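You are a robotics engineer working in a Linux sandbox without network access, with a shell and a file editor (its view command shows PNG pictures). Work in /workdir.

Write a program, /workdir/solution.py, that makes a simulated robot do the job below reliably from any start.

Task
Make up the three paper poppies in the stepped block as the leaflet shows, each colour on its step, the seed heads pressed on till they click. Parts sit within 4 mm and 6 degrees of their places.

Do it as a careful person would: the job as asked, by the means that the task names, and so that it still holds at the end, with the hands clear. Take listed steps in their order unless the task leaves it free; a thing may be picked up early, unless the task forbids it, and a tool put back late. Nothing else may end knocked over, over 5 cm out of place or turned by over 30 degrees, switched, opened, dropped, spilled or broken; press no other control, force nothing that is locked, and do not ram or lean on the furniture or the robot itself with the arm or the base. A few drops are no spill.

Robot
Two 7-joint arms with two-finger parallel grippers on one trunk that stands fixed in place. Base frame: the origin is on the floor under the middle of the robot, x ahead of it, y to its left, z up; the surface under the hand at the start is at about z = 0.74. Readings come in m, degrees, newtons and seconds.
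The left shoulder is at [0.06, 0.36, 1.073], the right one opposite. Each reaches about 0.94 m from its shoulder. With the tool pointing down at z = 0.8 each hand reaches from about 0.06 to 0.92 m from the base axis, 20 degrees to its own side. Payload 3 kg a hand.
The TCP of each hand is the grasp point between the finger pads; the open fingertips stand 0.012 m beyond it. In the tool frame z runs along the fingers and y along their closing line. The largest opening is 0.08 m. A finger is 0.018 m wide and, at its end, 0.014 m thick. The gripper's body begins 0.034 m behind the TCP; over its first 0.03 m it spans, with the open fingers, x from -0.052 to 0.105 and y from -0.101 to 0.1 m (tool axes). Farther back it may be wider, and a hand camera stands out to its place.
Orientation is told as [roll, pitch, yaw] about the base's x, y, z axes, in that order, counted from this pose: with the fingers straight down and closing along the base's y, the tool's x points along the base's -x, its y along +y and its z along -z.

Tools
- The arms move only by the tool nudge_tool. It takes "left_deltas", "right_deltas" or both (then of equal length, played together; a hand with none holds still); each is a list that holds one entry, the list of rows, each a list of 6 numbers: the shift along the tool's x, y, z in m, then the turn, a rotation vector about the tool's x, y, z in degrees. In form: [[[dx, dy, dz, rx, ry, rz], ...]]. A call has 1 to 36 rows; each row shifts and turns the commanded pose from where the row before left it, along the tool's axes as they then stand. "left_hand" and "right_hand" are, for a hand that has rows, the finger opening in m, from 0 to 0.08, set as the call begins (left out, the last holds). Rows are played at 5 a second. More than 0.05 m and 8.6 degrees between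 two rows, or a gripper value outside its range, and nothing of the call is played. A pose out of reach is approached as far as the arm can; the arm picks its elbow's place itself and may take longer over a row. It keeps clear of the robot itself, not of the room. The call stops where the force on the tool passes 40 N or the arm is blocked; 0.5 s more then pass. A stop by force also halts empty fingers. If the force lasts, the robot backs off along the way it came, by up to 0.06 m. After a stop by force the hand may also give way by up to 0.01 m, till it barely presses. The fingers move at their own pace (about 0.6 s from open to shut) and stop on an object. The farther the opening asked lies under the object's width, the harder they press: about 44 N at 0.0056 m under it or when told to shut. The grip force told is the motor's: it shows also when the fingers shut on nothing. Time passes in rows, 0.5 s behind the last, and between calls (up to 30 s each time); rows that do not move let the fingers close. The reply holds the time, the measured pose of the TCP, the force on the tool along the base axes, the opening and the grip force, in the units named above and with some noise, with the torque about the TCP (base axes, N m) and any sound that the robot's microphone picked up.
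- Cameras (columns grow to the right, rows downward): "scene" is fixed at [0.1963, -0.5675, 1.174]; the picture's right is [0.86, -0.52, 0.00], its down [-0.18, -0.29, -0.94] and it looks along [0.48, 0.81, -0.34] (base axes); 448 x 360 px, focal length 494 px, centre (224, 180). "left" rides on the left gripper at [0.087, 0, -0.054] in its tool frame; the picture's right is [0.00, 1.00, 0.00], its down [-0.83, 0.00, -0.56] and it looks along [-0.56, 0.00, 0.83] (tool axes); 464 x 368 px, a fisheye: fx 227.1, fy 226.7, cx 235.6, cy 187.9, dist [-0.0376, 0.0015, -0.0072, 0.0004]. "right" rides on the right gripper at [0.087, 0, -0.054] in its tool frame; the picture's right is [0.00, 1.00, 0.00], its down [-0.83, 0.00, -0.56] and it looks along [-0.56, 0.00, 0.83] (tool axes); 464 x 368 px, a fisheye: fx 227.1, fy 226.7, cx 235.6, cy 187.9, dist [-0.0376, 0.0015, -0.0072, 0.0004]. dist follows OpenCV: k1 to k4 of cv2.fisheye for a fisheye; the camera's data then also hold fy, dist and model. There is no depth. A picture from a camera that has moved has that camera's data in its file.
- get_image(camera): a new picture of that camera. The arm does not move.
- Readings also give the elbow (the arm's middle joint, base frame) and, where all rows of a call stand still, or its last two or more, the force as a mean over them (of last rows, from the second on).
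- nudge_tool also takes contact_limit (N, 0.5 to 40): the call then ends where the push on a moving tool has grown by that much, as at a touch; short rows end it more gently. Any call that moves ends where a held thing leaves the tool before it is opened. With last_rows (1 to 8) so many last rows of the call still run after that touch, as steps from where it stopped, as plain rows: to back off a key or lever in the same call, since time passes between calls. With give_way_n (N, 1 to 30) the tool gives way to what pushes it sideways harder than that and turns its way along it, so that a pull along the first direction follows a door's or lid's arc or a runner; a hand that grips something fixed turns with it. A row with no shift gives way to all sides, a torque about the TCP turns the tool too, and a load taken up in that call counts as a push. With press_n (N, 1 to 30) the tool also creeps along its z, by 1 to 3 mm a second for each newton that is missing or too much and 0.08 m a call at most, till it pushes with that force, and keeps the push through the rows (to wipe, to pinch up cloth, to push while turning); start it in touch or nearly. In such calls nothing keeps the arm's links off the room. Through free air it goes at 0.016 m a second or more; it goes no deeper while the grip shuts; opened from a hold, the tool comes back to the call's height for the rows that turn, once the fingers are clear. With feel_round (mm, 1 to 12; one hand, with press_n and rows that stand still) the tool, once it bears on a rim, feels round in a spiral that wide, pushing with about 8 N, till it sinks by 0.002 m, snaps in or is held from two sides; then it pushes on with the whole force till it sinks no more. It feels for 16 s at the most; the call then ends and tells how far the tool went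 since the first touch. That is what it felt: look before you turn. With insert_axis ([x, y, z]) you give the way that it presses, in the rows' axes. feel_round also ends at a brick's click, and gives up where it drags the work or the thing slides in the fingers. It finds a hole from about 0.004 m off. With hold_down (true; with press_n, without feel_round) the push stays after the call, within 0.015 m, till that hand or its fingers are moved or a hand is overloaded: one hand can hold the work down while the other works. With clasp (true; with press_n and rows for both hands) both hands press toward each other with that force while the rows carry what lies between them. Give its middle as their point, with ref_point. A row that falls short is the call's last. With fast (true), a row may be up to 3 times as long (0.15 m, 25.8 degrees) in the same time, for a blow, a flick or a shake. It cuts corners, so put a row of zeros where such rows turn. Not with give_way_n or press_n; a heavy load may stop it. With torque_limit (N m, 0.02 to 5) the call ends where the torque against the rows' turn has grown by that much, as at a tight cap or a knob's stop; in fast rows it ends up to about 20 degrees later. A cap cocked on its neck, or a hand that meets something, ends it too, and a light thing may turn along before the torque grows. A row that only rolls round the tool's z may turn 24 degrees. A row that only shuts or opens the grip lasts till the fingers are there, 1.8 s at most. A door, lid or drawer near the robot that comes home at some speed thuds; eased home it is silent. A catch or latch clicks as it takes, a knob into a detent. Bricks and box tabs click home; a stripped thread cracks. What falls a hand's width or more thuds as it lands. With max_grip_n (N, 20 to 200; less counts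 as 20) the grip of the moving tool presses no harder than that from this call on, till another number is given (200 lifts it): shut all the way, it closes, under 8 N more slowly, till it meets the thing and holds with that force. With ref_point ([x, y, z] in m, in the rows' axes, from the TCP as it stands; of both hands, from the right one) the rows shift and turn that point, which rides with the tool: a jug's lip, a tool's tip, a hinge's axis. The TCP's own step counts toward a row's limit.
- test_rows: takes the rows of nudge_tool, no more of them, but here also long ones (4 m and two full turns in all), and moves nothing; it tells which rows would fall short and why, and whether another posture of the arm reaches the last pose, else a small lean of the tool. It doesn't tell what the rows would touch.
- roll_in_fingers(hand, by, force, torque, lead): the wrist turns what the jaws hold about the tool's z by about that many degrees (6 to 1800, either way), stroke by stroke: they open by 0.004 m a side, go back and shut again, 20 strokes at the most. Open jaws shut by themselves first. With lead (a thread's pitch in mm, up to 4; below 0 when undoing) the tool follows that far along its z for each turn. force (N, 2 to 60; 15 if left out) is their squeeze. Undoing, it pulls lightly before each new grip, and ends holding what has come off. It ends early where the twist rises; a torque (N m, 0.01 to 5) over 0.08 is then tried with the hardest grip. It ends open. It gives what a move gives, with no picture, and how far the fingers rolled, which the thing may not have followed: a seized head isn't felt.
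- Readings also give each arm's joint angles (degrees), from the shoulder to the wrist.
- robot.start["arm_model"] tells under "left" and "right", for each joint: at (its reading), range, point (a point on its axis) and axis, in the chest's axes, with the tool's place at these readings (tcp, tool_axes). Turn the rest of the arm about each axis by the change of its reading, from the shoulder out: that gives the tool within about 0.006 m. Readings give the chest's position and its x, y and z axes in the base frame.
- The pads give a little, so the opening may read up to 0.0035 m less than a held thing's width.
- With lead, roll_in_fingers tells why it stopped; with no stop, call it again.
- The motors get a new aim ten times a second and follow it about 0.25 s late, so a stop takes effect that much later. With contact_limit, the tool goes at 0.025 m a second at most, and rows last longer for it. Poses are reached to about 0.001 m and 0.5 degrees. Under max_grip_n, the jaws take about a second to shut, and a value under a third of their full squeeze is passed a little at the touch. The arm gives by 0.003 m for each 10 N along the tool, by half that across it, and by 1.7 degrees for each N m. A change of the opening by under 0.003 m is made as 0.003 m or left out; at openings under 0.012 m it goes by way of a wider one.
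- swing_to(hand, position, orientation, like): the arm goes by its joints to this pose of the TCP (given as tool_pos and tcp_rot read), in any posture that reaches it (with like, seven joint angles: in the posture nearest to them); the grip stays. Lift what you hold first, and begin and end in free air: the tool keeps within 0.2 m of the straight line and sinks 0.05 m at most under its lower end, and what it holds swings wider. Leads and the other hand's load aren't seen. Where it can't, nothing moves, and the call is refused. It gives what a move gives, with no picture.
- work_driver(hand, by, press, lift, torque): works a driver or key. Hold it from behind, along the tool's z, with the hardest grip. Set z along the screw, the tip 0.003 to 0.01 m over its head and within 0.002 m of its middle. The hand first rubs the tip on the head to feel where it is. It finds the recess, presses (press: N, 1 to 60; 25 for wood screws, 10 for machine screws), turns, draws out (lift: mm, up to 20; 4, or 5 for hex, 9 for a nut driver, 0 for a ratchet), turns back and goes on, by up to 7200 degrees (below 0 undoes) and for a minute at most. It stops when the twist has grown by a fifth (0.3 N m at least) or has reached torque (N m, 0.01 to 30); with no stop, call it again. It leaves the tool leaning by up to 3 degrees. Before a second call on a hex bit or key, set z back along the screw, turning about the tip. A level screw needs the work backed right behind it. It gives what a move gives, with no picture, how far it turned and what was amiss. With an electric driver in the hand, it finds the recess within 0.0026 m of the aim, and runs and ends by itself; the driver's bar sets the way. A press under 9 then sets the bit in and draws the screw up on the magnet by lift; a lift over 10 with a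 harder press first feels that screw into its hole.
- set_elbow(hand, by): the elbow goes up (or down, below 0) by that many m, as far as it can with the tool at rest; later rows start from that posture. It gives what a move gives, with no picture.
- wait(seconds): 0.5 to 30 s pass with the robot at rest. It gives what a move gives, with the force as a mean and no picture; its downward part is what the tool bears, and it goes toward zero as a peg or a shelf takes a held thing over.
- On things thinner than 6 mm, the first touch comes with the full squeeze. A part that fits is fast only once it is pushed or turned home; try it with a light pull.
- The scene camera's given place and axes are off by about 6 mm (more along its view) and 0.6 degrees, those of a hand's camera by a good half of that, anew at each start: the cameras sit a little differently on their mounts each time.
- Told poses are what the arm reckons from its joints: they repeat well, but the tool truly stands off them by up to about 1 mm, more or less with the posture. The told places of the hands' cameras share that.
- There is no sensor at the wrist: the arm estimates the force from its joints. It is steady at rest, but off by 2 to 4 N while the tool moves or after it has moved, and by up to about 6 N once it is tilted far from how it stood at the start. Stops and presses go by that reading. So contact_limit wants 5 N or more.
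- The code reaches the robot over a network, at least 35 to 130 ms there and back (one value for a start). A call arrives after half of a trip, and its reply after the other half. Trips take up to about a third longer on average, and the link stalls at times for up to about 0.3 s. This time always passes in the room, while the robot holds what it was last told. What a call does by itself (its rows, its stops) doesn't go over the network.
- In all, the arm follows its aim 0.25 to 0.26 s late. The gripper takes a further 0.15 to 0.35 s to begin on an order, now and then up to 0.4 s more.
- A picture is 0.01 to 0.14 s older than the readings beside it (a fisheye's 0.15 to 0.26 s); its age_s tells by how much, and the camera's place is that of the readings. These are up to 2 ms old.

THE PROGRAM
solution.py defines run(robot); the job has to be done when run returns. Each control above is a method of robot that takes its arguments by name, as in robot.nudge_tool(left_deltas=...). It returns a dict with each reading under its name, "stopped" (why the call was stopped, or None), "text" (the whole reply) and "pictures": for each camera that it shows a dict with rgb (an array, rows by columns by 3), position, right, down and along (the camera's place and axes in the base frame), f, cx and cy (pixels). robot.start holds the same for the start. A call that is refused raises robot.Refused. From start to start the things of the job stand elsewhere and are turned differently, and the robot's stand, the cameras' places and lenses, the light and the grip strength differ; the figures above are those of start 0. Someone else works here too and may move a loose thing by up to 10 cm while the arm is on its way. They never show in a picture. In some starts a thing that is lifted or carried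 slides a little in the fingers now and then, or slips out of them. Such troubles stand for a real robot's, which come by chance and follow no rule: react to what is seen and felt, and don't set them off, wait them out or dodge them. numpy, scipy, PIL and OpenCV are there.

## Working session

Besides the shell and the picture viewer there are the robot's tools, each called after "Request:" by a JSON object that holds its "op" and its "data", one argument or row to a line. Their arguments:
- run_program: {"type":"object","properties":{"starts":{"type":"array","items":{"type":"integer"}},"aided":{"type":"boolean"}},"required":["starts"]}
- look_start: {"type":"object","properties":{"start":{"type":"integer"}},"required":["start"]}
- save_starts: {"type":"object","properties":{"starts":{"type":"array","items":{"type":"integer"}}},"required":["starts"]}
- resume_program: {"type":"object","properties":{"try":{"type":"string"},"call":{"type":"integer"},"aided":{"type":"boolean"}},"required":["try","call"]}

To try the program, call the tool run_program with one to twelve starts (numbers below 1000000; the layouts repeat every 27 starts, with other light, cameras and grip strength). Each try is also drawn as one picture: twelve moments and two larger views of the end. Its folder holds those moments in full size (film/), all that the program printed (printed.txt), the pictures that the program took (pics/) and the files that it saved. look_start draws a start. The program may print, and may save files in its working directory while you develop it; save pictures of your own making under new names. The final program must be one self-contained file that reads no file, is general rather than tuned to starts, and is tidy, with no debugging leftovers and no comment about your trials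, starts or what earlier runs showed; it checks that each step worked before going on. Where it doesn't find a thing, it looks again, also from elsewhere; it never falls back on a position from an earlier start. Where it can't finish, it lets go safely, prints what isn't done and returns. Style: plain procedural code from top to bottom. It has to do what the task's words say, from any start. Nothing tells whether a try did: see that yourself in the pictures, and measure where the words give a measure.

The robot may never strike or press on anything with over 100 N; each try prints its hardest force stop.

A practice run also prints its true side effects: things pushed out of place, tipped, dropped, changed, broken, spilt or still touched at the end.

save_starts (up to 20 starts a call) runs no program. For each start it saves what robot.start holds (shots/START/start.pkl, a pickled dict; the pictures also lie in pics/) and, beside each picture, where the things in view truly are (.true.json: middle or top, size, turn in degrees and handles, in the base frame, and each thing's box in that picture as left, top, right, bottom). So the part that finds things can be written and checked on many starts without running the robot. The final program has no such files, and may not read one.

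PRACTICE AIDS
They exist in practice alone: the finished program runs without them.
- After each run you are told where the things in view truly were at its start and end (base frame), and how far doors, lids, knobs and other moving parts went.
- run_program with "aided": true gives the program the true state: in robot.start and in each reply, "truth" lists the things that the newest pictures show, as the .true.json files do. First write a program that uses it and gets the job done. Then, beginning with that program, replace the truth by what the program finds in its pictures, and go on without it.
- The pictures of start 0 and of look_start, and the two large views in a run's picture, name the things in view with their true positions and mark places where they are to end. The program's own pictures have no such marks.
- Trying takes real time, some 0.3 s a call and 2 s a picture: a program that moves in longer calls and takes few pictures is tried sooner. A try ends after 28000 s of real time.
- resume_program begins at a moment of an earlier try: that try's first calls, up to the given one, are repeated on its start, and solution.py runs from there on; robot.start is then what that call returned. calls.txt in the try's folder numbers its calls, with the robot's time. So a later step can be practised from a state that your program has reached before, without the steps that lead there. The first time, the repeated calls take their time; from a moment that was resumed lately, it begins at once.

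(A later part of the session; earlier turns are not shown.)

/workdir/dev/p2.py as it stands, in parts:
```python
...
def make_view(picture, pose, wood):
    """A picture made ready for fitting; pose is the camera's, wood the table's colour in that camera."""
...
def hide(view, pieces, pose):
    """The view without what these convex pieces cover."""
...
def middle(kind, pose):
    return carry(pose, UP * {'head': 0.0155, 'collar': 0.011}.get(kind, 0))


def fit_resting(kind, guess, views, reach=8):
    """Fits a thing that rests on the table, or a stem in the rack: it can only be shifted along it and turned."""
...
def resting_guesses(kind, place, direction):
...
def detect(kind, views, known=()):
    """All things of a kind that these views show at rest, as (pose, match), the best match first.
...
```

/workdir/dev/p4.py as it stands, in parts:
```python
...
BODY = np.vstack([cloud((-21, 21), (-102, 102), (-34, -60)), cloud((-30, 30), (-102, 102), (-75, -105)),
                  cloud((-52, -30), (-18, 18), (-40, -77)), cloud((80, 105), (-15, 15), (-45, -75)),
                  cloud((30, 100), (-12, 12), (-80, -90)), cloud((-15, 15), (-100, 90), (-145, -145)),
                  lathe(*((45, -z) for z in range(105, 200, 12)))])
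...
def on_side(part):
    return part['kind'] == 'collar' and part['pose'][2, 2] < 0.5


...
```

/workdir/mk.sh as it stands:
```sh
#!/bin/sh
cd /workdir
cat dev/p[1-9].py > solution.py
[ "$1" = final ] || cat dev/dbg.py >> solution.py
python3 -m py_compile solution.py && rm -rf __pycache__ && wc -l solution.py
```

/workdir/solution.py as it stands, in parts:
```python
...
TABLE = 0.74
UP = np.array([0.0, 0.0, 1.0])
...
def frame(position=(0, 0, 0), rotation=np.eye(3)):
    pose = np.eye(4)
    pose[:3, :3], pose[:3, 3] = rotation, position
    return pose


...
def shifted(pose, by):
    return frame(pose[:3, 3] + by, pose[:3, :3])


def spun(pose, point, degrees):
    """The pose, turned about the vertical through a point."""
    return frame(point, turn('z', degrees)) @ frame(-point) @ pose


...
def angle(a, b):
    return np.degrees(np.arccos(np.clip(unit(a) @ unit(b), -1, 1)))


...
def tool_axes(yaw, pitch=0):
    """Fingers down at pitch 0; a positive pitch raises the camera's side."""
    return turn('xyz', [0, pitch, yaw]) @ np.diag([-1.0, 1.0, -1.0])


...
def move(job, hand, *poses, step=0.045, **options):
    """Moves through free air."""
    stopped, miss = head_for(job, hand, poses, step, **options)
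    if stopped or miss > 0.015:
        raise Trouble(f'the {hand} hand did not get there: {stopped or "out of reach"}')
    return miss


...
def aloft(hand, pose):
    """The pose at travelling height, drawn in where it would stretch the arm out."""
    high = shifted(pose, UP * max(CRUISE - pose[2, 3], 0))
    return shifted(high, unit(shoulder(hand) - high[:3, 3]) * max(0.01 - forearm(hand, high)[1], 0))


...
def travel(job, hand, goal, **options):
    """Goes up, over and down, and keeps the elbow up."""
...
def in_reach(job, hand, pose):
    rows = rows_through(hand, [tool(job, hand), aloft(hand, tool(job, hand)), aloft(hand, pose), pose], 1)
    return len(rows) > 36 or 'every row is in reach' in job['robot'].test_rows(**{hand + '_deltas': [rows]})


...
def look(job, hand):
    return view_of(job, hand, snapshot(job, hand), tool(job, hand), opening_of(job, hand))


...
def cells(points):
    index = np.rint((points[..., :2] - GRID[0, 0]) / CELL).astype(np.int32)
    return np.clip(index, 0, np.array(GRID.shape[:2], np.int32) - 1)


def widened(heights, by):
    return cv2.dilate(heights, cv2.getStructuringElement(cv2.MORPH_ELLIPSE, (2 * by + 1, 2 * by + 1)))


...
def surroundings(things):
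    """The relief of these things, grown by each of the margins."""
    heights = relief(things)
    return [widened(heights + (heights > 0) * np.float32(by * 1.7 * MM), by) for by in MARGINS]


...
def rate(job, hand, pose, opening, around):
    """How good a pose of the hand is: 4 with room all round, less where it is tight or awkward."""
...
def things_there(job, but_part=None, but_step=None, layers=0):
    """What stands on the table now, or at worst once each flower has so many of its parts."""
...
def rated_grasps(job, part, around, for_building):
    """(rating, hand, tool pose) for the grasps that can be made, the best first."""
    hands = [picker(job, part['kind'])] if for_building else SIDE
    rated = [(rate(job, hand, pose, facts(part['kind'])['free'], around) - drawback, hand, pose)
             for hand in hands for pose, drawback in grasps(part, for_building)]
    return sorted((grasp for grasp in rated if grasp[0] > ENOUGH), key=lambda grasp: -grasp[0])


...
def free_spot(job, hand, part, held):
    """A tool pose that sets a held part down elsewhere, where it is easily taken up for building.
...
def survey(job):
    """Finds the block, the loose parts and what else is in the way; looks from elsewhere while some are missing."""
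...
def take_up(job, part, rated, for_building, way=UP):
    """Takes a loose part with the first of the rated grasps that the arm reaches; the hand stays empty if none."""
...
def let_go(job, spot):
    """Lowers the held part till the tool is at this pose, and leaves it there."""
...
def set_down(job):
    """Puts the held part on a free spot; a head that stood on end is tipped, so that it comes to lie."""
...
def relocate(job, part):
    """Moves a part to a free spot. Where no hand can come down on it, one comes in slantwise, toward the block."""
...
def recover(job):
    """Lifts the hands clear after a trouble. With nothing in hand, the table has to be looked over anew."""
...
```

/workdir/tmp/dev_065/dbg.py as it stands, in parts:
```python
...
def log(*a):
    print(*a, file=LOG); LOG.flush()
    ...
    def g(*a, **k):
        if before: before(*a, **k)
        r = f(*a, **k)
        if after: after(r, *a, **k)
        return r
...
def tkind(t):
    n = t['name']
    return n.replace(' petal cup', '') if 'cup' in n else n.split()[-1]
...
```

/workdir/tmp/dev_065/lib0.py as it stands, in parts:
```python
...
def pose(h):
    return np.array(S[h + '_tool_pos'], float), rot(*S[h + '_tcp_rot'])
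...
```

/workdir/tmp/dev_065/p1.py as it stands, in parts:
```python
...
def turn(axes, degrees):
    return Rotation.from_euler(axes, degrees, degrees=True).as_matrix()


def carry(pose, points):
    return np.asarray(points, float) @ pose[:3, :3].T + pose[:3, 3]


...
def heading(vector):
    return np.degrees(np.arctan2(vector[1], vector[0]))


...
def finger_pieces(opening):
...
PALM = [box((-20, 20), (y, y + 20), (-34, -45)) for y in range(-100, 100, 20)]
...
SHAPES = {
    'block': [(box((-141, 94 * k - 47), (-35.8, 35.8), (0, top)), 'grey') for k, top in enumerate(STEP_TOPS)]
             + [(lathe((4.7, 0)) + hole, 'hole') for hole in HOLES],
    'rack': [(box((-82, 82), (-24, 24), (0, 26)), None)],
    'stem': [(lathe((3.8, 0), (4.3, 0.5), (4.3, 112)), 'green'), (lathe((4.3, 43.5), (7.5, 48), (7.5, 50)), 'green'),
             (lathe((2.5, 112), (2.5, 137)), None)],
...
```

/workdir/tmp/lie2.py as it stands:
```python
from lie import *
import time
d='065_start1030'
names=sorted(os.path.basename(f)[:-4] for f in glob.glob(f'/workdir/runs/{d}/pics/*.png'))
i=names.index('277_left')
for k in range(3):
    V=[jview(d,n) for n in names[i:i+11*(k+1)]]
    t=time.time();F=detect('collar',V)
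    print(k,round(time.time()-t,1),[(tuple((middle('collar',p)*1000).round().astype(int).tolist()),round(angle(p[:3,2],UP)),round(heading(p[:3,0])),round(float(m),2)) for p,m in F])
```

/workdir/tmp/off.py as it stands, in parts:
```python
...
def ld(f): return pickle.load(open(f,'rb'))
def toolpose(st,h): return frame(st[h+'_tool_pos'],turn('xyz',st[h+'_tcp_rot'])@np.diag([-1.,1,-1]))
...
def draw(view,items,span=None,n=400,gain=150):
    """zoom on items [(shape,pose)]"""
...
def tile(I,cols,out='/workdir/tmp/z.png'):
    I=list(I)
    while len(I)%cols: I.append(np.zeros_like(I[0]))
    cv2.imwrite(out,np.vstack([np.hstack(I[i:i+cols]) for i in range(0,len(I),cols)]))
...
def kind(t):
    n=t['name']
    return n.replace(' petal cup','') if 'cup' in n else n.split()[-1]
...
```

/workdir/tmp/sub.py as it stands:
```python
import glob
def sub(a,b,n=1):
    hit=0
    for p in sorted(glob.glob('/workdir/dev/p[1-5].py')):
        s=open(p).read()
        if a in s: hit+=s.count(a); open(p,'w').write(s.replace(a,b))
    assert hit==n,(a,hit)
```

```bash
cd /workdir; cat > dev/e32.py <<'EOF'


# experiment: collars are laid on their side or dropped, and stood up again
_rng = np.random.default_rng()
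def _collars(job, hand):
    return [(tuple(int(round(c * 1000)) for c in t['centre']), t['tilt']) for t in DBG['truth'] if tkind(t) == 'collar']
def _tilt(place):
    ts = [t for t in DBG['truth'] if tkind(t) == 'collar']
    t = min(ts, key=lambda t: np.linalg.norm(np.array(t['centre'][:2]) - place[:2]))
    return t['tilt'], int(np.linalg.norm(np.array(t['centre'][:2]) - place[:2]) * 1000)
def _upset(job, part, drop):
    G = rated_grasps(job, part, surroundings(things_there(job, part)), drop)
    if not drop:
        G = [g for g in G if g[2][2, 3] > TABLE + .026 and abs(angle(g[2][:3, 2], -UP) - 45) < 2 and abs(angle(g[2][:3, 1], part['pose'][:3, 1]) - 90) < 2]
    take_up(job, part, [g for g in G if g[0] > 0], drop)
    held = job['held']
    if not held: return
    hand = held['hand']
    spot = free_spot(job, hand, {'kind': 'collar', 'pose': held['rested']}, held['pose'])
    if drop:
        high = aloft(hand, spot)
        travel(job, hand, shifted(high, [-.05, -.06, 0]))
        move(job, hand, shifted(high, [.02, .04, 0]), step=0.015, opening=0.03)
    else:
        spot = frame([*spot[:2, 3], TABLE + .024], tool_axes(_rng.uniform(-180, 180), -30))
        for _ in range(30):
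            if rate(job, hand, spot, .025, surroundings(things_there(job))) > 0 and in_reach(job, hand, spot): break
            spot = spun(spot, spot[:3, 3], 50)
        let_go(job, spot)
    job['held'] = None
    job['loose'].append({'kind': 'collar', 'pose': frame([*spot[:2, 3], TABLE])})
    look(job, hand)
    log('EXP', 'dropped' if drop else 'laid', _tilt(spot[:3, 3]))
def _build(job, kind, step):
    for cycle in range(4):
        for phase in range(4):
            try:
                if not job['surveyed']: survey(job)
                if job['held']: set_down(job)
                parts = [p for p in job['loose'] if p['kind'] == 'collar']
                log('EXP found', [round(angle(p['pose'][:3, 2], UP)) for p in parts])
                if phase == 0:
                    for p in parts:
                        if not on_side(p): _upset(job, p, cycle % 2 == 1)
                    job['surveyed'] = False
                    continue
                for p in parts:
                    if on_side(p):
                        relocate(job, p)
                        q = job['loose'][-1]
                        log('EXP righted', q is not p, round(angle(q['pose'][:3, 2], UP)), _tilt(q['pose'][:3, 3]))
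            except Trouble as t:
                log('EXP FAIL', t); recover(job)
    return False
build = _build
EOF
cat dev/p[1-5].py dev/e32.py dev/dbg.py > solution.py; python3 -m py_compile solution.py && rm -rf __pycache__
```

```text
(no output)
```

Request:
{"op": "run_program", "data": {
  "starts": [200,201,202,203],
  "aided": true
}}

```text
start 200: the program ran to its end; ended at 1526 s after 750 calls; force stops 0; side effects: none; picture: runs/066_start200/film.png
truly, at the start (base frame, m): stepped block middle [0.687, 0.257, 0.767], turned -76.0 degrees; poppy stem middle [0.808, 0.017, 0.814], turned -89.0 degrees; leaf collar middle [0.419, 0.289, 0.751], turned -85.0 degrees; large orange petal cup middle [0.468, -0.008, 0.754], turned -124.0 degrees; small orange petal cup middle [0.718, 0.505, 0.753], turned 115.0 degrees; poppy stem middle [0.808, -0.035, 0.814], turned -89.0 degrees; leaf collar middle [0.539, 0.24, 0.751], turned -107.0 degrees; large yellow petal cup middle [0.547, 0.626, 0.754], turned -2.0 degrees; small yellow petal cup middle [0.708, -0.083, 0.753], turned -129.0 degrees; poppy stem middle [0.809, -0.087, 0.814], turned -89.0 degrees; leaf collar middle [0.412, 0.165, 0.751], turned -16.0 degrees; large pink petal cup middle [0.541, 0.363, 0.754], turned -177.0 degrees; small pink petal cup middle [0.812, 0.451, 0.753], turned -103.0 degrees; seed head middle [0.601, -0.083, 0.749], turned 74.0 degrees; seed head middle [0.565, 0.072, 0.749], turned 126.0 degrees; seed head middle [0.707, 0.037, 0.749], turned 87.0 degrees
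truly, at the end (base frame, m): stepped block middle [0.687, 0.257, 0.767], turned -76.0 degrees; poppy stem middle [0.808, 0.017, 0.814], turned -89.0 degrees; leaf collar middle [0.355, 0.539, 0.751], turned 137.0 degrees; large orange petal cup middle [0.468, -0.008, 0.754], turned -124.0 degrees; small orange petal cup middle [0.718, 0.505, 0.753], turned 115.0 degrees; poppy stem middle [0.808, -0.035, 0.814], turned -89.0 degrees; leaf collar middle [0.501, 0.231, 0.751], turned -134.0 degrees; large yellow petal cup middle [0.547, 0.626, 0.754], turned -2.0 degrees; small yellow petal cup middle [0.708, -0.083, 0.753], turned -129.0 degrees; poppy stem middle [0.809, -0.087, 0.814], turned -89.0 degrees; leaf collar middle [0.362, 0.42, 0.751], turned -22.0 degrees; large pink petal cup middle [0.541, 0.363, 0.754], turned -177.0 degrees; small pink petal cup middle [0.812, 0.451, 0.753], turned -103.0 degrees; seed head middle [0.601, -0.083, 0.749], turned 74.0 degrees; seed head middle [0.565, 0.072, 0.749], turned 126.0 degrees; seed head middle [0.707, 0.037, 0.749], turned 87.0 degrees
Not done: the stem of the pink flower is not on, nor what comes after it
cpu 166 pics 241 calls 367

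start 201: the program ran to its end; ended at 645 s after 324 calls; force stops 0; side effects: none; picture: runs/066_start201/film.png
truly, at the start (base frame, m): stepped block middle [0.665, 0.3, 0.767], turned -90.0 degrees; poppy stem middle [0.77, 0.086, 0.814], turned -75.0 degrees; leaf collar middle [0.449, 0.427, 0.751], turned -72.0 degrees; large orange petal cup middle [0.536, -0.021, 0.754], turned 139.0 degrees; small orange petal cup middle [0.786, 0.456, 0.753], turned -9.0 degrees; poppy stem middle [0.784, 0.035, 0.814], turned -75.0 degrees; leaf collar middle [0.594, 0.371, 0.751], turned -92.0 degrees; large yellow petal cup middle [0.459, 0.548, 0.754], turned 146.0 degrees; small yellow petal cup middle [0.811, 0.196, 0.753], turned -162.0 degrees; poppy stem middle [0.797, -0.015, 0.814], turned -75.0 degrees; leaf collar middle [0.585, 0.109, 0.751], turned -15.0 degrees; large pink petal cup middle [0.672, 0.519, 0.754], turned -18.0 degrees; small pink petal cup middle [0.759, 0.357, 0.753], turned 32.0 degrees; seed head middle [0.425, 0.122, 0.749], turned 3.0 degrees; seed head middle [0.545, 0.367, 0.749], turned 33.0 degrees; seed head middle [0.459, 0.325, 0.749], turned 162.0 degrees
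truly, at the end (base frame, m): stepped block middle [0.665, 0.3, 0.767], turned -90.0 degrees; poppy stem middle [0.77, 0.086, 0.814], turned -75.0 degrees; leaf collar middle [0.386, 0.664, 0.751], turned -1.0 degrees; large orange petal cup middle [0.536, -0.021, 0.754], turned 139.0 degrees; small orange petal cup middle [0.786, 0.456, 0.753], turned -9.0 degrees; poppy stem middle [0.784, 0.035, 0.814], turned -75.0 degrees; leaf collar middle [0.594, 0.371, 0.751], turned -92.0 degrees; large yellow petal cup middle [0.459, 0.548, 0.754], turned 146.0 degrees; small yellow petal cup middle [0.811, 0.196, 0.753], turned -162.0 degrees; poppy stem middle [0.797, -0.015, 0.814], turned -75.0 degrees; leaf collar middle [0.351, 0.4, 0.751], turned 117.0 degrees; large pink petal cup middle [0.672, 0.519, 0.754], turned -18.0 degrees; small pink petal cup middle [0.759, 0.357, 0.753], turned 32.0 degrees; seed head middle [0.425, 0.122, 0.749], turned 3.0 degrees; seed head middle [0.545, 0.367, 0.749], turned 33.0 degrees; seed head middle [0.459, 0.325, 0.749], turned 162.0 degrees
Not done: the stem of the pink flower is not on, nor what comes after it
cpu 66 pics 95 calls 157

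start 202: the program ran to its end; ended at 1512 s after 755 calls; force stops 0; side effects: none; picture: runs/066_start202/film.png
truly, at the start (base frame, m): stepped block middle [0.66, 0.288, 0.767], turned -89.0 degrees; poppy stem middle [0.808, 0.021, 0.814], turned -92.0 degrees; leaf collar middle [0.476, 0.357, 0.751], turned -32.0 degrees; large orange petal cup middle [0.666, -0.046, 0.754], turned 71.0 degrees; small orange petal cup middle [0.787, 0.374, 0.753], turned 140.0 degrees; poppy stem middle [0.806, -0.031, 0.814], turned -92.0 degrees; leaf collar middle [0.544, 0.245, 0.751], turned -11.0 degrees; large yellow petal cup middle [0.501, 0.488, 0.754], turned -112.0 degrees; small yellow petal cup middle [0.746, 0.141, 0.753], turned -85.0 degrees; poppy stem middle [0.804, -0.083, 0.814], turned -92.0 degrees; leaf collar middle [0.534, 0.163, 0.751], turned 167.0 degrees; large pink petal cup middle [0.776, 0.494, 0.754], turned -14.0 degrees; small pink petal cup middle [0.781, 0.264, 0.753], turned 88.0 degrees; seed head middle [0.512, -0.029, 0.749], turned 114.0 degrees; seed head middle [0.707, 0.072, 0.749], turned 146.0 degrees; seed head middle [0.509, 0.105, 0.749], turned 16.0 degrees
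truly, at the end (base frame, m): stepped block middle [0.66, 0.288, 0.767], turned -89.0 degrees; poppy stem middle [0.808, 0.021, 0.814], turned -92.0 degrees; leaf collar middle [0.351, 0.296, 0.751], turned -104.0 degrees; large orange petal cup middle [0.666, -0.046, 0.754], turned 71.0 degrees; small orange petal cup middle [0.787, 0.374, 0.753], turned 140.0 degrees; poppy stem middle [0.806, -0.031, 0.814], turned -92.0 degrees; leaf collar middle [0.371, 0.418, 0.751], turned -176.0 degrees; large yellow petal cup middle [0.501, 0.488, 0.754], turned -112.0 degrees; small yellow petal cup middle [0.746, 0.141, 0.753], turned -85.0 degrees; poppy stem middle [0.804, -0.083, 0.814], turned -92.0 degrees; leaf collar middle [0.352, 0.017, 0.751], turned 128.0 degrees; large pink petal cup middle [0.776, 0.494, 0.754], turned -14.0 degrees; small pink petal cup middle [0.781, 0.264, 0.753], turned 88.0 degrees; seed head middle [0.512, -0.029, 0.749], turned 114.0 degrees; seed head middle [0.707, 0.072, 0.749], turned 146.0 degrees; seed head middle [0.509, 0.105, 0.749], turned 16.0 degrees
Not done: the stem of the pink flower is not on, nor what comes after it
cpu 187 pics 249 calls 381

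start 203: the program ran to its end; ended at 1015 s after 505 calls; force stops 0; side effects: none; picture: runs/066_start203/film.png
truly, at the start (base frame, m): stepped block middle [0.652, 0.278, 0.767], turned 96.0 degrees; poppy stem middle [0.772, 0.04, 0.814], turned -91.0 degrees; leaf collar middle [0.691, 0.491, 0.751], turned 101.0 degrees; large orange petal cup middle [0.664, -0.054, 0.754], turned -90.0 degrees; small orange petal cup middle [0.803, 0.344, 0.753], turned 48.0 degrees; poppy stem middle [0.771, -0.012, 0.814], turned -91.0 degrees; leaf collar middle [0.482, 0.359, 0.751], turned -131.0 degrees; large yellow petal cup middle [0.505, 0.485, 0.754], turned -30.0 degrees; small yellow petal cup middle [0.414, 0.184, 0.753], turned -63.0 degrees; poppy stem middle [0.77, -0.064, 0.814], turned -91.0 degrees; leaf collar middle [0.579, 0.087, 0.751], turned -175.0 degrees; large pink petal cup middle [0.789, 0.499, 0.754], turned -17.0 degrees; small pink petal cup middle [0.534, -0.048, 0.753], turned -34.0 degrees; seed head middle [0.556, 0.149, 0.749], turned 10.0 degrees; seed head middle [0.855, -0.016, 0.749], turned 22.0 degrees; seed head middle [0.374, -0.064, 0.749], turned 143.0 degrees
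truly, at the end (base frame, m): stepped block middle [0.652, 0.278, 0.767], turned 96.0 degrees; poppy stem middle [0.772, 0.04, 0.814], turned -91.0 degrees; leaf collar middle [0.352, 0.569, 0.751], turned 129.0 degrees; large orange petal cup middle [0.664, -0.054, 0.754], turned -90.0 degrees; small orange petal cup middle [0.803, 0.344, 0.753], turned 48.0 degrees; poppy stem middle [0.771, -0.012, 0.814], turned -91.0 degrees; leaf collar middle [0.354, 0.71, 0.751], turned 55.0 degrees; large yellow petal cup middle [0.505, 0.485, 0.754], turned -30.0 degrees; small yellow petal cup middle [0.414, 0.184, 0.753], turned -63.0 degrees; poppy stem middle [0.77, -0.064, 0.814], turned -91.0 degrees; leaf collar middle [0.373, 0.337, 0.751], turned -20.0 degrees; large pink petal cup middle [0.789, 0.499, 0.754], turned -17.0 degrees; small pink petal cup middle [0.534, -0.048, 0.753], turned -34.0 degrees; seed head middle [0.556, 0.149, 0.749], turned 10.0 degrees; seed head middle [0.855, -0.016, 0.749], turned 22.0 degrees; seed head middle [0.374, -0.064, 0.749], turned 143.0 degrees
Not done: the stem of the pink flower is not on, nor what comes after it
cpu 102 pics 148 calls 262
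```

```bash
cd /workdir; for d in runs/066_*; do echo $d; grep -h "^EXP\|^TROUBLE" $d/log.txt | grep -v "found \[0, 0, 0\]" | cut -c1-110 | sed 's/^EXP //' | tr '\n' ';'; echo; done; grep -h -A0 "^TAKE" runs/066_start200/log.txt | cut -c1-140 | head -14
```

```text
runs/066_start200
laid (76, 17);laid (76, 21);found [0, 103, 103];righted True 90 (0, 277);righted True 90 (0, 277);found [0, 103, 103];TROUBLE something is in the way at the collar match 0.19902912621359223;FAIL something is in the way at the collar;found [0, 103, 103];righted True 90 (0, 343);TROUBLE the collar is not where it was match 0.17766497461928935;FAIL the collar is not where it was;found [0, 103, 103];dropped (0, 60);found [0, 103, 103];TROUBLE the collar is not where it was match 0.17412935323383086;FAIL the collar is not where it was;found [0, 103, 103];righted True 90 (0, 385);TROUBLE the collar is not where it was match 0.14427860696517414;FAIL the collar is not where it was;found [0, 103, 103];TROUBLE the collar is not where it was match 0.12376237623762376;FAIL the collar is not where it was;found [0, 103, 103];laid (76, 18);found [103, 103, 103];righted True 90 (76, 294);righted True 90 (76, 294);TROUBLE the collar is not where it was match 0.135;FAIL the collar is not where it was;found [103, 103, 103];TROUBLE the collar is not where it was match 0.1485148514851485;FAIL the collar is not where it was;found [103, 103, 103];righted True 90 (76, 294);righted True 90 (76, 294);TROUBLE the collar is not where it was match 0.1724137931034483;FAIL the collar is not where it was;found [103, 103, 103];found [103, 103, 103];TROUBLE the collar is not where it was match 0.095;FAIL the collar is not where it was;found [103, 103, 103];righted True 90 (76, 294);TROUBLE the collar is not where it was match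 0.1925133689839572;FAIL the collar is not where it was;found [103, 103, 103];TROUBLE the collar is not where it was match 0.12234042553191489;FAIL the collar is not where it was;
runs/066_start201
TROUBLE the collar is not where it was match 0.0;FAIL the collar is not where it was;dropped (0, 47);dropped (0, 63);laid (76, 20);found [0, 0, 103];righted True 90 (0, 131);found [0, 0, 103];TROUBLE something is in the way at the collar match 0.20418848167539266;FAIL something is in the way at the collar;found [0, 0, 103];righted True 90 (0, 132);found [0, 0, 103];dropped (0, 47);found [0, 0, 103];TROUBLE the collar is not where it was match 0.11734693877551021;FAIL the collar is not where it was;found [0, 0, 103];righted True 90 (0, 132);found [0, 0, 103];righted True 90 (0, 132);
runs/066_start202
laid (76, 16);found [0, 0, 103];TROUBLE something is in the way at the collar match 0.21212121212121213;FAIL something is in the way at the collar;found [0, 0];found [0, 0];found [0, 0];dropped (0, 46);dropped (0, 43);found [0, 0, 103];TROUBLE the collar is not where it was match 0.3175355450236967;FAIL the collar is not where it was;found [0, 0, 103];righted True 90 (0, 376);found [0, 0, 103];TROUBLE something is in the way at the collar match 0.19289340101522842;FAIL something is in the way at the collar;found [0, 0, 103];laid (76, 19);laid (76, 19);found [103, 103, 103];righted True 90 (76, 370);TROUBLE the collar is not where it was match 0.3490566037735849;FAIL the collar is not where it was;found [103, 103, 103];TROUBLE the collar is not where it was match 0.145;FAIL the collar is not where it was;found [103, 103, 103];TROUBLE the collar is not where it was match 0.12903225806451613;FAIL the collar is not where it was;found [103, 103, 103];found [103, 103, 103];righted True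 90 (76, 371);TROUBLE the collar is not where it was match 0.3380952380952381;FAIL the collar is not where it was;found [103, 103, 103];TROUBLE the collar is not where it was match 0.12690355329949238;FAIL the collar is not where it was;found [103, 103, 103];righted True 90 (76, 368);righted True 90 (76, 368);TROUBLE the collar is not where it was match 0.11363636363636363;FAIL the collar is not where it was;
runs/066_start203
TROUBLE the collar is not where it was match 0.0;FAIL the collar is not where it was;dropped (0, 46);dropped (0, 63);dropped (0, 50);laid (76, 19);laid (76, 22);laid (76, 17);found [103, 103, 103];TROUBLE something is in the way at the collar match 0.19402985074626866;FAIL something is in the way at the collar;found [103, 103, 103];TROUBLE something is in the way at the collar match 0.22439024390243903;FAIL something is in the way at the collar;found [103, 103, 103];TROUBLE the collar is not where it was match 0.1348314606741573;FAIL the collar is not where it was;found [103, 103, 103];found [103, 103, 103];righted True 90 (76, 589);TROUBLE the collar is not where it was match 0.10857142857142857;FAIL the collar is not where it was;found [103, 103, 103];TROUBLE the collar is not where it was match 0.09289617486338798;FAIL the collar is not where it was;found [103, 103, 103];righted True 90 (76, 411);TROUBLE something is in the way at the collar match 0.13253012048192772;FAIL something is in the way at the collar;
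TAKE collar at [410.9 163.7 739.8] build=False () [(0.9, 'l', -106, 45)]
--
TAKE collar at [417.9 288.1 740. ] build=False () [(0.8, 'l', 5, 45), (0.8, 'r', -175, 45), (0.5, 'l', -175, 45)]
--
TAKE collar at [538.7 239.7 739.6] build=False () []
--
TAKE collar at [346.9 531.7 753.7] build=False (array([0., 0., 1.]),) [(3.2, 'l', -132, 17), (3.0, 'l', -132, 22), (1.4, 'l', 48, 22)]
--
TAKE collar at [357.8 410.5 753.6] build=False (array([0., 0., 1.]),) [(2.5, 'l', -109, 17), (1.4, 'l', -109, 22), (1.2, 'l', 71, 22)]
--
TAKE collar at [361.5 547.2 753.4] build=False (array([0., 0., 1.]),) [(3.5, 'l', 48, 17), (3.4, 'l', 48, 22), (1.1, 'l', -132, 22)]
--
TAKE collar at [346.8 531.1 753.7] build=False (array([0., 0., 1.]),) [(1.7, 'l', -133, 17), (1.5, 'l', -133, 22), (1.4, 'l', 47, 22)]
--
```

```bash
cd /workdir/tmp; python3 - <<'EOF'
from sub import sub
sub("""        lying = [frame([*place, TABLE + 0.0112], turn('xz', [103, direction + yaw])) for yaw in range(0, 360, 45)]
""", """        lying = [frame([*place, TABLE + 0.0113], turn('xz', [tilt, direction + yaw]))
                 for tilt in (76, 103) for yaw in range(0, 360, 45)]
""")
sub("""        for back, pitch in ((180, -22), (180, -17), (0, 22)):
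            grasp = frame(carry(pose, UP * 0.027) + UP * 0.0086, tool_axes(heading(pose[:3, 2]) + back, pitch))
            yield grasp, np.inf if for_building else 2 * (pitch > 0)
""", """        top = [*carry(pose, UP * 0.0275)[:2], TABLE + 0.0165]
        for back, pitch, drawback in ((180, -22, 0), (180, -17, 0.5), (0, 22, 2)):
            yield frame(top, tool_axes(heading(pose[:3, 2]) + back, pitch)), np.inf if for_building else drawback
""")
sub("""        tipped_up = held['rested'] @ frame(rotation=turn('x', -82))
        lowest = carry(tipped_up @ np.linalg.inv(held['pose']), BODY)[:, 2].min()
        part['pose'] = shifted(tipped_up, UP * (TABLE + 0.008 - lowest))
""", """        raised = held['rested'] @ frame(rotation=turn('x', -min(angle(held['rested'][:3, 2], UP), 82)))
        lowest = carry(raised @ np.linalg.inv(held['pose']), BODY)[:, 2].min()
        part['pose'] = shifted(raised, UP * (TABLE - min(raised[2, 3] - 0.002, lowest - 0.008)))
""")
EOF
cat > lie4.py <<'EOF'
"""lying collars in recorded pictures of a run"""
from off import *
run=sys.argv[1]; I=[]
for dd in sorted(glob.glob(f'/workdir/runs/{run}_start*')):
    D=[ld(f) for f in sorted(glob.glob(dd+'/p*.pkl'))]
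    last=D[-1]['job']
    def vw(d):
        h=d['hand'];T=toolpose(d['state'],h)
        return hide(make_view(d['pic'],T@last['mount'][h],last['wood'][h]),finger_pieces(d['state'][h+'_opening'])+PALM,T)
    k=0;n=0
    while k<len(D)-11 and n<4:
        if all('look_round' in d['why'] for d in D[k:k+11]):
            T={tuple(np.round(t['centre'],2)):t for d in D[k:k+11] for t in d['truth'] if kind(t)=='collar'}
            if any(t['tilt']>30 for t in T.values()):
                F=detect('collar',[vw(d) for d in D[k:k+11]]);n+=1
                print(dd[-3:],k,[t['tilt'] for t in T.values()],[(round(angle(p[:3,2],UP)),round(float(m),2),int(1000*min(np.linalg.norm(middle('collar',p)-t['centre']) for t in T.values()))) for p,m in F])
            k+=11
        else: k+=1
    n=0
    for d in D[11:]:
        if 'take_up' not in d['why'] or 'grip' in d['why']: continue
        T=toolpose(d['state'],d['hand'])
        for t in d['truth']:
            if kind(t)=='collar' and t['tilt']>30 and np.linalg.norm(T[:2,3]-t['centre'][:2])<.03 and n<6:
                v=[vw(d)];F=[fit_resting('collar',g,v,12) for g in resting_guesses('collar',t['centre'][:2],t['yaw'])];ms=[f[1] for f in F];n+=1
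                print(f'{ms[0]:.2f}/{max(ms[1:9]):.2f}/{max(ms[9:]):.2f}',end=' ')
                if n<3: I.append(draw(v[0],[(SHAPES['collar'],F[np.argmax(ms)][0])],n=300))
    print()
tile(I,4)
EOF
python3 lie4.py 066; python3 lie2.py
```

```text
200 17 [76, 0, 76] [(0, 0.66, 0), (76, 0.54, 0), (76, 0.53, 0)]
200 28 [76, 0, 76] [(0, 0.71, 1), (76, 0.59, 1), (76, 0.46, 1)]
200 39 [76, 0, 76] [(0, 0.75, 1), (76, 0.72, 2), (76, 0.71, 1)]
200 53 [76, 0, 76] [(0, 0.68, 0), (76, 0.56, 0), (76, 0.54, 0)]
0.24/0.66/0.39 0.26/0.70/0.44 0.55/0.82/0.27 0.23/0.65/0.40 0.21/0.74/0.37 0.14/0.59/0.33 
201 43 [0, 0, 76] [(0, 0.73, 1), (0, 0.67, 0), (76, 0.48, 0)]
201 56 [0, 0, 76] [(0, 0.7, 1), (0, 0.65, 0), (76, 0.47, 0)]
201 71 [0, 0, 76] [(0, 0.68, 1), (0, 0.62, 0), (76, 0.48, 0)]
201 83 [0, 0, 76] [(0, 0.69, 1), (0, 0.64, 0), (76, 0.48, 0)]
0.21/0.70/0.39 0.56/0.86/0.28 0.22/0.69/0.40 0.15/0.53/0.35 0.21/0.67/0.39 
202 14 [76, 0, 0] [(0, 0.79, 1), (0, 0.72, 2), (76, 0.42, 2)]
202 25 [76, 0, 0] [(0, 0.65, 2), (0, 0.64, 2), (76, 0.41, 2), (0, 0.27, 353)]
202 36 [76, 0, 0] [(0, 0.68, 0), (0, 0.65, 3), (76, 0.61, 2)]
202 48 [76, 0, 0] [(0, 0.8, 1), (0, 0.74, 1), (76, 0.42, 1)]
0.61/0.86/0.27 0.22/0.71/0.37 0.24/0.72/0.39 0.59/0.87/0.28 0.23/0.65/0.39 0.22/0.72/0.37 
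203 52 [76, 76, 76] [(76, 0.61, 1), (76, 0.57, 1), (76, 0.41, 1)]
203 64 [76, 76, 76] [(76, 0.58, 1), (76, 0.55, 2), (76, 0.44, 1)]
203 76 [76, 76, 76] [(76, 0.61, 0), (76, 0.52, 1), (76, 0.43, 1)]
203 88 [76, 76, 76] [(76, 0.61, 1), (76, 0.54, 1), (76, 0.43, 0)]
0.61/0.87/0.28 0.62/0.84/0.28 0.22/0.75/0.40 0.25/0.77/0.38 0.21/0.86/0.30 0.14/0.31/0.30 
0 0.4 [((413, 188, 751), 103, 39, 0.49)]
1 0.5 [((413, 188, 752), 103, 39, 0.53)]
2 0.5 [((413, 188, 751), 103, 39, 0.51)]
```

View /workdir/tmp/z.png

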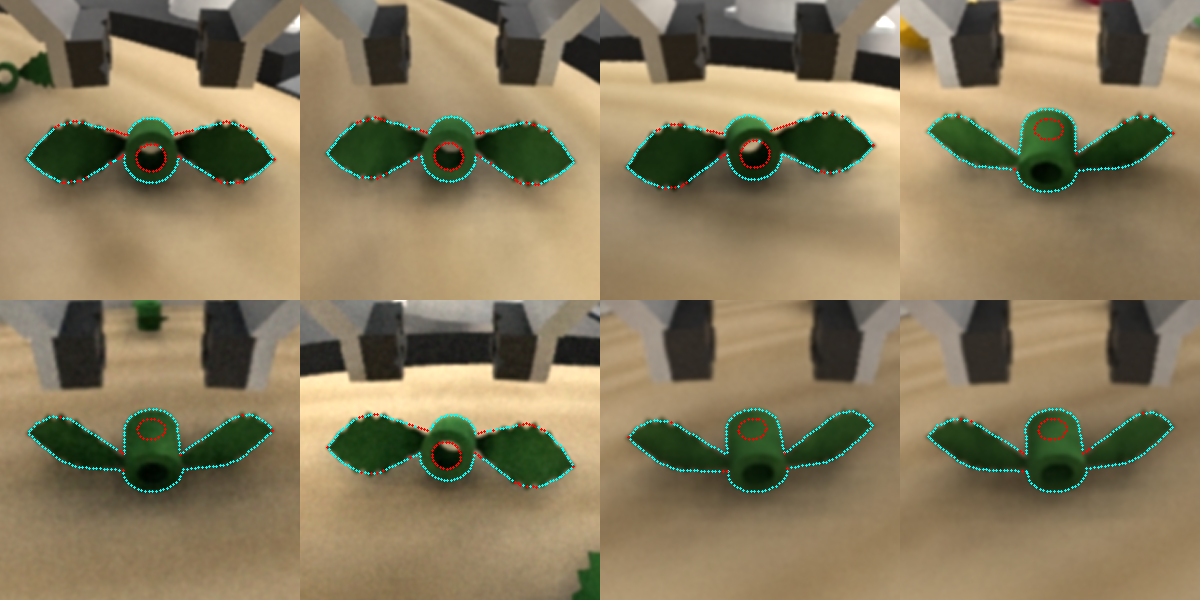

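```bash
cd /workdir; python3 - <<'EOF'
s=open('dev/e32.py').read()
a=s.index("def _upset"); b=s.index("    job['held'] = None")
s=s[:a]+'''def _upset(job, part, drop):
    G = rated_grasps(job, part, surroundings(things_there(job, part)), False)
    G = [g for g in G if g[2][2, 3] > TABLE + .026 and abs(angle(g[2][:3, 2], -UP) - 45) < 2 and abs(angle(g[2][:3, 1], part['pose'][:3, 1]) - 90) < 2]
    if not [g for g in G if g[0] > -1]:
        return relocate(job, part)
    take_up(job, part, [g for g in G if g[0] > -1], False)
    held = job['held']
    if not held: return
    hand = held['hand']
    around = surroundings(things_there(job))
    for _ in range(400):
        spot = frame([_rng.uniform(.4, .62), _rng.uniform(-.12, .6), TABLE + (.072 if drop else .024)], tool_axes(_rng.uniform(-180, 180), -58 if drop else -30))
        if widened(around[0], 15)[tuple(cells(spot[:3, 3]))] == 0 and rate(job, hand, spot, .025, around) > 0 and in_reach(job, hand, spot): break
    else:
        return set_down(job)
    let_go(job, spot)
'''+s[b:]
s=s.replace("cycle % 2 == 1","cycle != 1").replace("""                        q = job['loose'][-1]
                        log('EXP righted', q is not p, round(angle(q['pose'][:3, 2], UP)), _tilt(q['pose'][:3, 3]))""","""                        log('EXP righted' if job['loose'][-1] is not p and not any(q is p for q in job['loose']) else 'EXP not taken', round(angle(job['loose'][-1]['pose'][:3, 2], UP)), _tilt(job['loose'][-1]['pose'][:3, 3]))""")
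open('dev/e32.py','w').write(s)
EOF
cat dev/p[1-5].py dev/e32.py dev/dbg.py > solution.py; python3 -m py_compile solution.py && rm -rf __pycache__
```

```text
(no output)
```

Request:
{"op": "run_program", "data": {
  "starts": [200,202,203],
  "aided": true
}}

```text
start 200: the program ran to its end; ended at 906 s after 442 calls; force stops 0; side effects: none; picture: runs/067_start200/film.png
truly, at the start (base frame, m): stepped block middle [0.687, 0.257, 0.767], turned -76.0 degrees; poppy stem middle [0.808, 0.017, 0.814], turned -89.0 degrees; leaf collar middle [0.419, 0.289, 0.751], turned -85.0 degrees; large orange petal cup middle [0.468, -0.008, 0.754], turned -124.0 degrees; small orange petal cup middle [0.718, 0.505, 0.753], turned 115.0 degrees; poppy stem middle [0.808, -0.035, 0.814], turned -89.0 degrees; leaf collar middle [0.539, 0.24, 0.751], turned -107.0 degrees; large yellow petal cup middle [0.547, 0.626, 0.754], turned -2.0 degrees; small yellow petal cup middle [0.708, -0.083, 0.753], turned -129.0 degrees; poppy stem middle [0.809, -0.087, 0.814], turned -89.0 degrees; leaf collar middle [0.412, 0.165, 0.751], turned -16.0 degrees; large pink petal cup middle [0.541, 0.363, 0.754], turned -177.0 degrees; small pink petal cup middle [0.812, 0.451, 0.753], turned -103.0 degrees; seed head middle [0.601, -0.083, 0.749], turned 74.0 degrees; seed head middle [0.565, 0.072, 0.749], turned 126.0 degrees; seed head middle [0.707, 0.037, 0.749], turned 87.0 degrees
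truly, at the end (base frame, m): stepped block middle [0.687, 0.257, 0.767], turned -76.0 degrees; poppy stem middle [0.808, 0.017, 0.814], turned -89.0 degrees; leaf collar middle [0.371, 0.385, 0.751], turned 30.0 degrees; large orange petal cup middle [0.468, -0.008, 0.754], turned -124.0 degrees; small orange petal cup middle [0.718, 0.505, 0.753], turned 115.0 degrees; poppy stem middle [0.808, -0.035, 0.814], turned -89.0 degrees; leaf collar middle [0.534, 0.222, 0.751], turned 104.0 degrees; large yellow petal cup middle [0.547, 0.626, 0.754], turned -2.0 degrees; small yellow petal cup middle [0.708, -0.083, 0.753], turned -129.0 degrees; poppy stem middle [0.809, -0.087, 0.814], turned -89.0 degrees; leaf collar middle [0.393, 0.675, 0.751], turned -127.0 degrees; large pink petal cup middle [0.541, 0.363, 0.754], turned -177.0 degrees; small pink petal cup middle [0.812, 0.451, 0.753], turned -103.0 degrees; seed head middle [0.601, -0.083, 0.749], turned 74.0 degrees; seed head middle [0.565, 0.072, 0.749], turned 126.0 degrees; seed head middle [0.707, 0.037, 0.749], turned 87.0 degrees
Not done: the stem of the pink flower is not on, nor what comes after it
cpu 67 pics 101 calls 260

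start 202: the program ran to its end; ended at 837 s after 435 calls; force stops 0; side effects: none; picture: runs/067_start202/film.png
truly, at the start (base frame, m): stepped block middle [0.66, 0.288, 0.767], turned -89.0 degrees; poppy stem middle [0.808, 0.021, 0.814], turned -92.0 degrees; leaf collar middle [0.476, 0.357, 0.751], turned -32.0 degrees; large orange petal cup middle [0.666, -0.046, 0.754], turned 71.0 degrees; small orange petal cup middle [0.787, 0.374, 0.753], turned 140.0 degrees; poppy stem middle [0.806, -0.031, 0.814], turned -92.0 degrees; leaf collar middle [0.544, 0.245, 0.751], turned -11.0 degrees; large yellow petal cup middle [0.501, 0.488, 0.754], turned -112.0 degrees; small yellow petal cup middle [0.746, 0.141, 0.753], turned -85.0 degrees; poppy stem middle [0.804, -0.083, 0.814], turned -92.0 degrees; leaf collar middle [0.534, 0.163, 0.751], turned 167.0 degrees; large pink petal cup middle [0.776, 0.494, 0.754], turned -14.0 degrees; small pink petal cup middle [0.781, 0.264, 0.753], turned 88.0 degrees; seed head middle [0.512, -0.029, 0.749], turned 114.0 degrees; seed head middle [0.707, 0.072, 0.749], turned 146.0 degrees; seed head middle [0.509, 0.105, 0.749], turned 16.0 degrees
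truly, at the end (base frame, m): stepped block middle [0.66, 0.288, 0.767], turned -89.0 degrees; poppy stem middle [0.808, 0.021, 0.814], turned -92.0 degrees; leaf collar middle [0.363, 0.224, 0.751], turned -99.0 degrees; large orange petal cup middle [0.666, -0.046, 0.754], turned 71.0 degrees; small orange petal cup middle [0.787, 0.374, 0.753], turned 140.0 degrees; poppy stem middle [0.806, -0.031, 0.814], turned -92.0 degrees; leaf collar middle [0.684, 0.085, 0.753], turned 114.0 degrees; large yellow petal cup middle [0.501, 0.488, 0.754], turned -112.0 degrees; small yellow petal cup middle [0.746, 0.141, 0.753], turned -85.0 degrees; poppy stem middle [0.804, -0.083, 0.814], turned -92.0 degrees; leaf collar middle [0.509, -0.003, 0.751], turned 67.0 degrees; large pink petal cup middle [0.776, 0.494, 0.754], turned -14.0 degrees; small pink petal cup middle [0.781, 0.264, 0.753], turned 88.0 degrees; seed head middle [0.535, -0.021, 0.749], turned 22.0 degrees; seed head middle [0.708, 0.073, 0.749], turned 56.0 degrees; seed head middle [0.509, 0.105, 0.749], turned 16.0 degrees
Not done: the stem of the pink flower is not on, nor what comes after it
cpu 65 pics 102 calls 240

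start 203: the program ran to its end; ended at 1157 s after 621 calls; force stops 0; side effects: none; picture: runs/067_start203/film.png
truly, at the start (base frame, m): stepped block middle [0.652, 0.278, 0.767], turned 96.0 degrees; poppy stem middle [0.772, 0.04, 0.814], turned -91.0 degrees; leaf collar middle [0.691, 0.491, 0.751], turned 101.0 degrees; large orange petal cup middle [0.664, -0.054, 0.754], turned -90.0 degrees; small orange petal cup middle [0.803, 0.344, 0.753], turned 48.0 degrees; poppy stem middle [0.771, -0.012, 0.814], turned -91.0 degrees; leaf collar middle [0.482, 0.359, 0.751], turned -131.0 degrees; large yellow petal cup middle [0.505, 0.485, 0.754], turned -30.0 degrees; small yellow petal cup middle [0.414, 0.184, 0.753], turned -63.0 degrees; poppy stem middle [0.77, -0.064, 0.814], turned -91.0 degrees; leaf collar middle [0.579, 0.087, 0.751], turned -175.0 degrees; large pink petal cup middle [0.789, 0.499, 0.754], turned -17.0 degrees; small pink petal cup middle [0.534, -0.048, 0.753], turned -34.0 degrees; seed head middle [0.556, 0.149, 0.749], turned 10.0 degrees; seed head middle [0.855, -0.016, 0.749], turned 22.0 degrees; seed head middle [0.374, -0.064, 0.749], turned 143.0 degrees
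truly, at the end (base frame, m): stepped block middle [0.652, 0.278, 0.767], turned 96.0 degrees; poppy stem middle [0.772, 0.04, 0.814], turned -91.0 degrees; leaf collar middle [0.567, 0.449, 0.751], turned -56.0 degrees; large orange petal cup middle [0.664, -0.054, 0.754], turned -90.0 degrees; small orange petal cup middle [0.803, 0.344, 0.753], turned 48.0 degrees; poppy stem middle [0.771, -0.012, 0.814], turned -91.0 degrees; leaf collar middle [0.619, 0.065, 0.751], turned 73.0 degrees; large yellow petal cup middle [0.506, 0.485, 0.754], turned -31.0 degrees; small yellow petal cup middle [0.414, 0.184, 0.753], turned -63.0 degrees; poppy stem middle [0.77, -0.064, 0.814], turned -91.0 degrees; leaf collar middle [0.392, 0.388, 0.751], turned -150.0 degrees; large pink petal cup middle [0.789, 0.499, 0.754], turned -17.0 degrees; small pink petal cup middle [0.534, -0.048, 0.753], turned -34.0 degrees; seed head middle [0.556, 0.149, 0.749], turned 10.0 degrees; seed head middle [0.855, -0.016, 0.749], turned 22.0 degrees; seed head middle [0.374, -0.064, 0.749], turned 143.0 degrees
Not done: the stem of the pink flower is not on, nor what comes after it
cpu 133 pics 186 calls 328
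```

```bash
cd /workdir; cat > tmp/exp.sh <<'EOF'
for d in /workdir/runs/$1_*; do echo $d; grep -h "^EXP\|^TROUBLE" $d/log.txt | grep -v "found \[0, 0, 0\]\|FAIL" | cut -c1-100 | sed 's/^EXP //; s/\(match 0\...\).*/\1/' | tr '\n' ';'; echo; done
EOF
sh tmp/exp.sh 067
```

```text
/workdir/runs/067_start200
dropped (172, 10);dropped (76, 38);TROUBLE the left hand did not get there: out of reach match 0.80;laid (105, 18);TROUBLE the collar is not where it was match 0.0;found [0, 76, 103];righted 0 (0, 0);TROUBLE something is in the way at the collar match 0.49;found [0, 0, 103];TROUBLE the collar is not where it was match 0.34;found [0, 0, 76];TROUBLE the collar is not where it was match 0.18;dropped (76, 47);dropped (172, 35);TROUBLE the left hand did not get there: out of reach match 0.88;TROUBLE the collar is not where it was match 0.0;found [76, 0, 0];righted 0 (0, 1);
/workdir/runs/067_start202
dropped (76, 36);dropped (134, 82);found [0, 76, 0];righted 0 (0, 0);laid (76, 20);TROUBLE the collar is not where it was match 0.18;found [0, 76, 0];righted 0 (0, 0);dropped (76, 71);TROUBLE the collar is not where it was match 0.18;found [0, 76, 0];TROUBLE the collar is not where it was match 0.15;dropped (0, 52);dropped (76, 43);TROUBLE the collar is not where it was match 0.13;found [0, 76, 0];righted 0 (0, 0);
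/workdir/runs/067_start203
dropped (76, 53);dropped (76, 45);found [0, 76];TROUBLE the left hand did not get there: stopped in row 8 (left hand): the held thing left the tool;;found [0, 76];righted 0 (0, 0);found [0, 0];found [0, 0];laid (76, 20);laid (76, 18);found [76, 76];righted 0 (0, 0);not taken 0 (0, 0);found [76, 0];not taken 0 (0, 0);found [76, 0];not taken 0 (0, 0);found [76, 0];dropped (172, 12);found [76, 0];not taken 90 (172, 73);found [76, 0];not taken 90 (172, 73);found [76, 0];not taken 90 (172, 73);found [76, 0];dropped (172, 42);found [76, 0, 76];not taken 90 (76, 270);righted 0 (0, 0);found [76, 0, 0];not taken 0 (0, 0);found [76, 0, 0];not taken 0 (0, 0);
```

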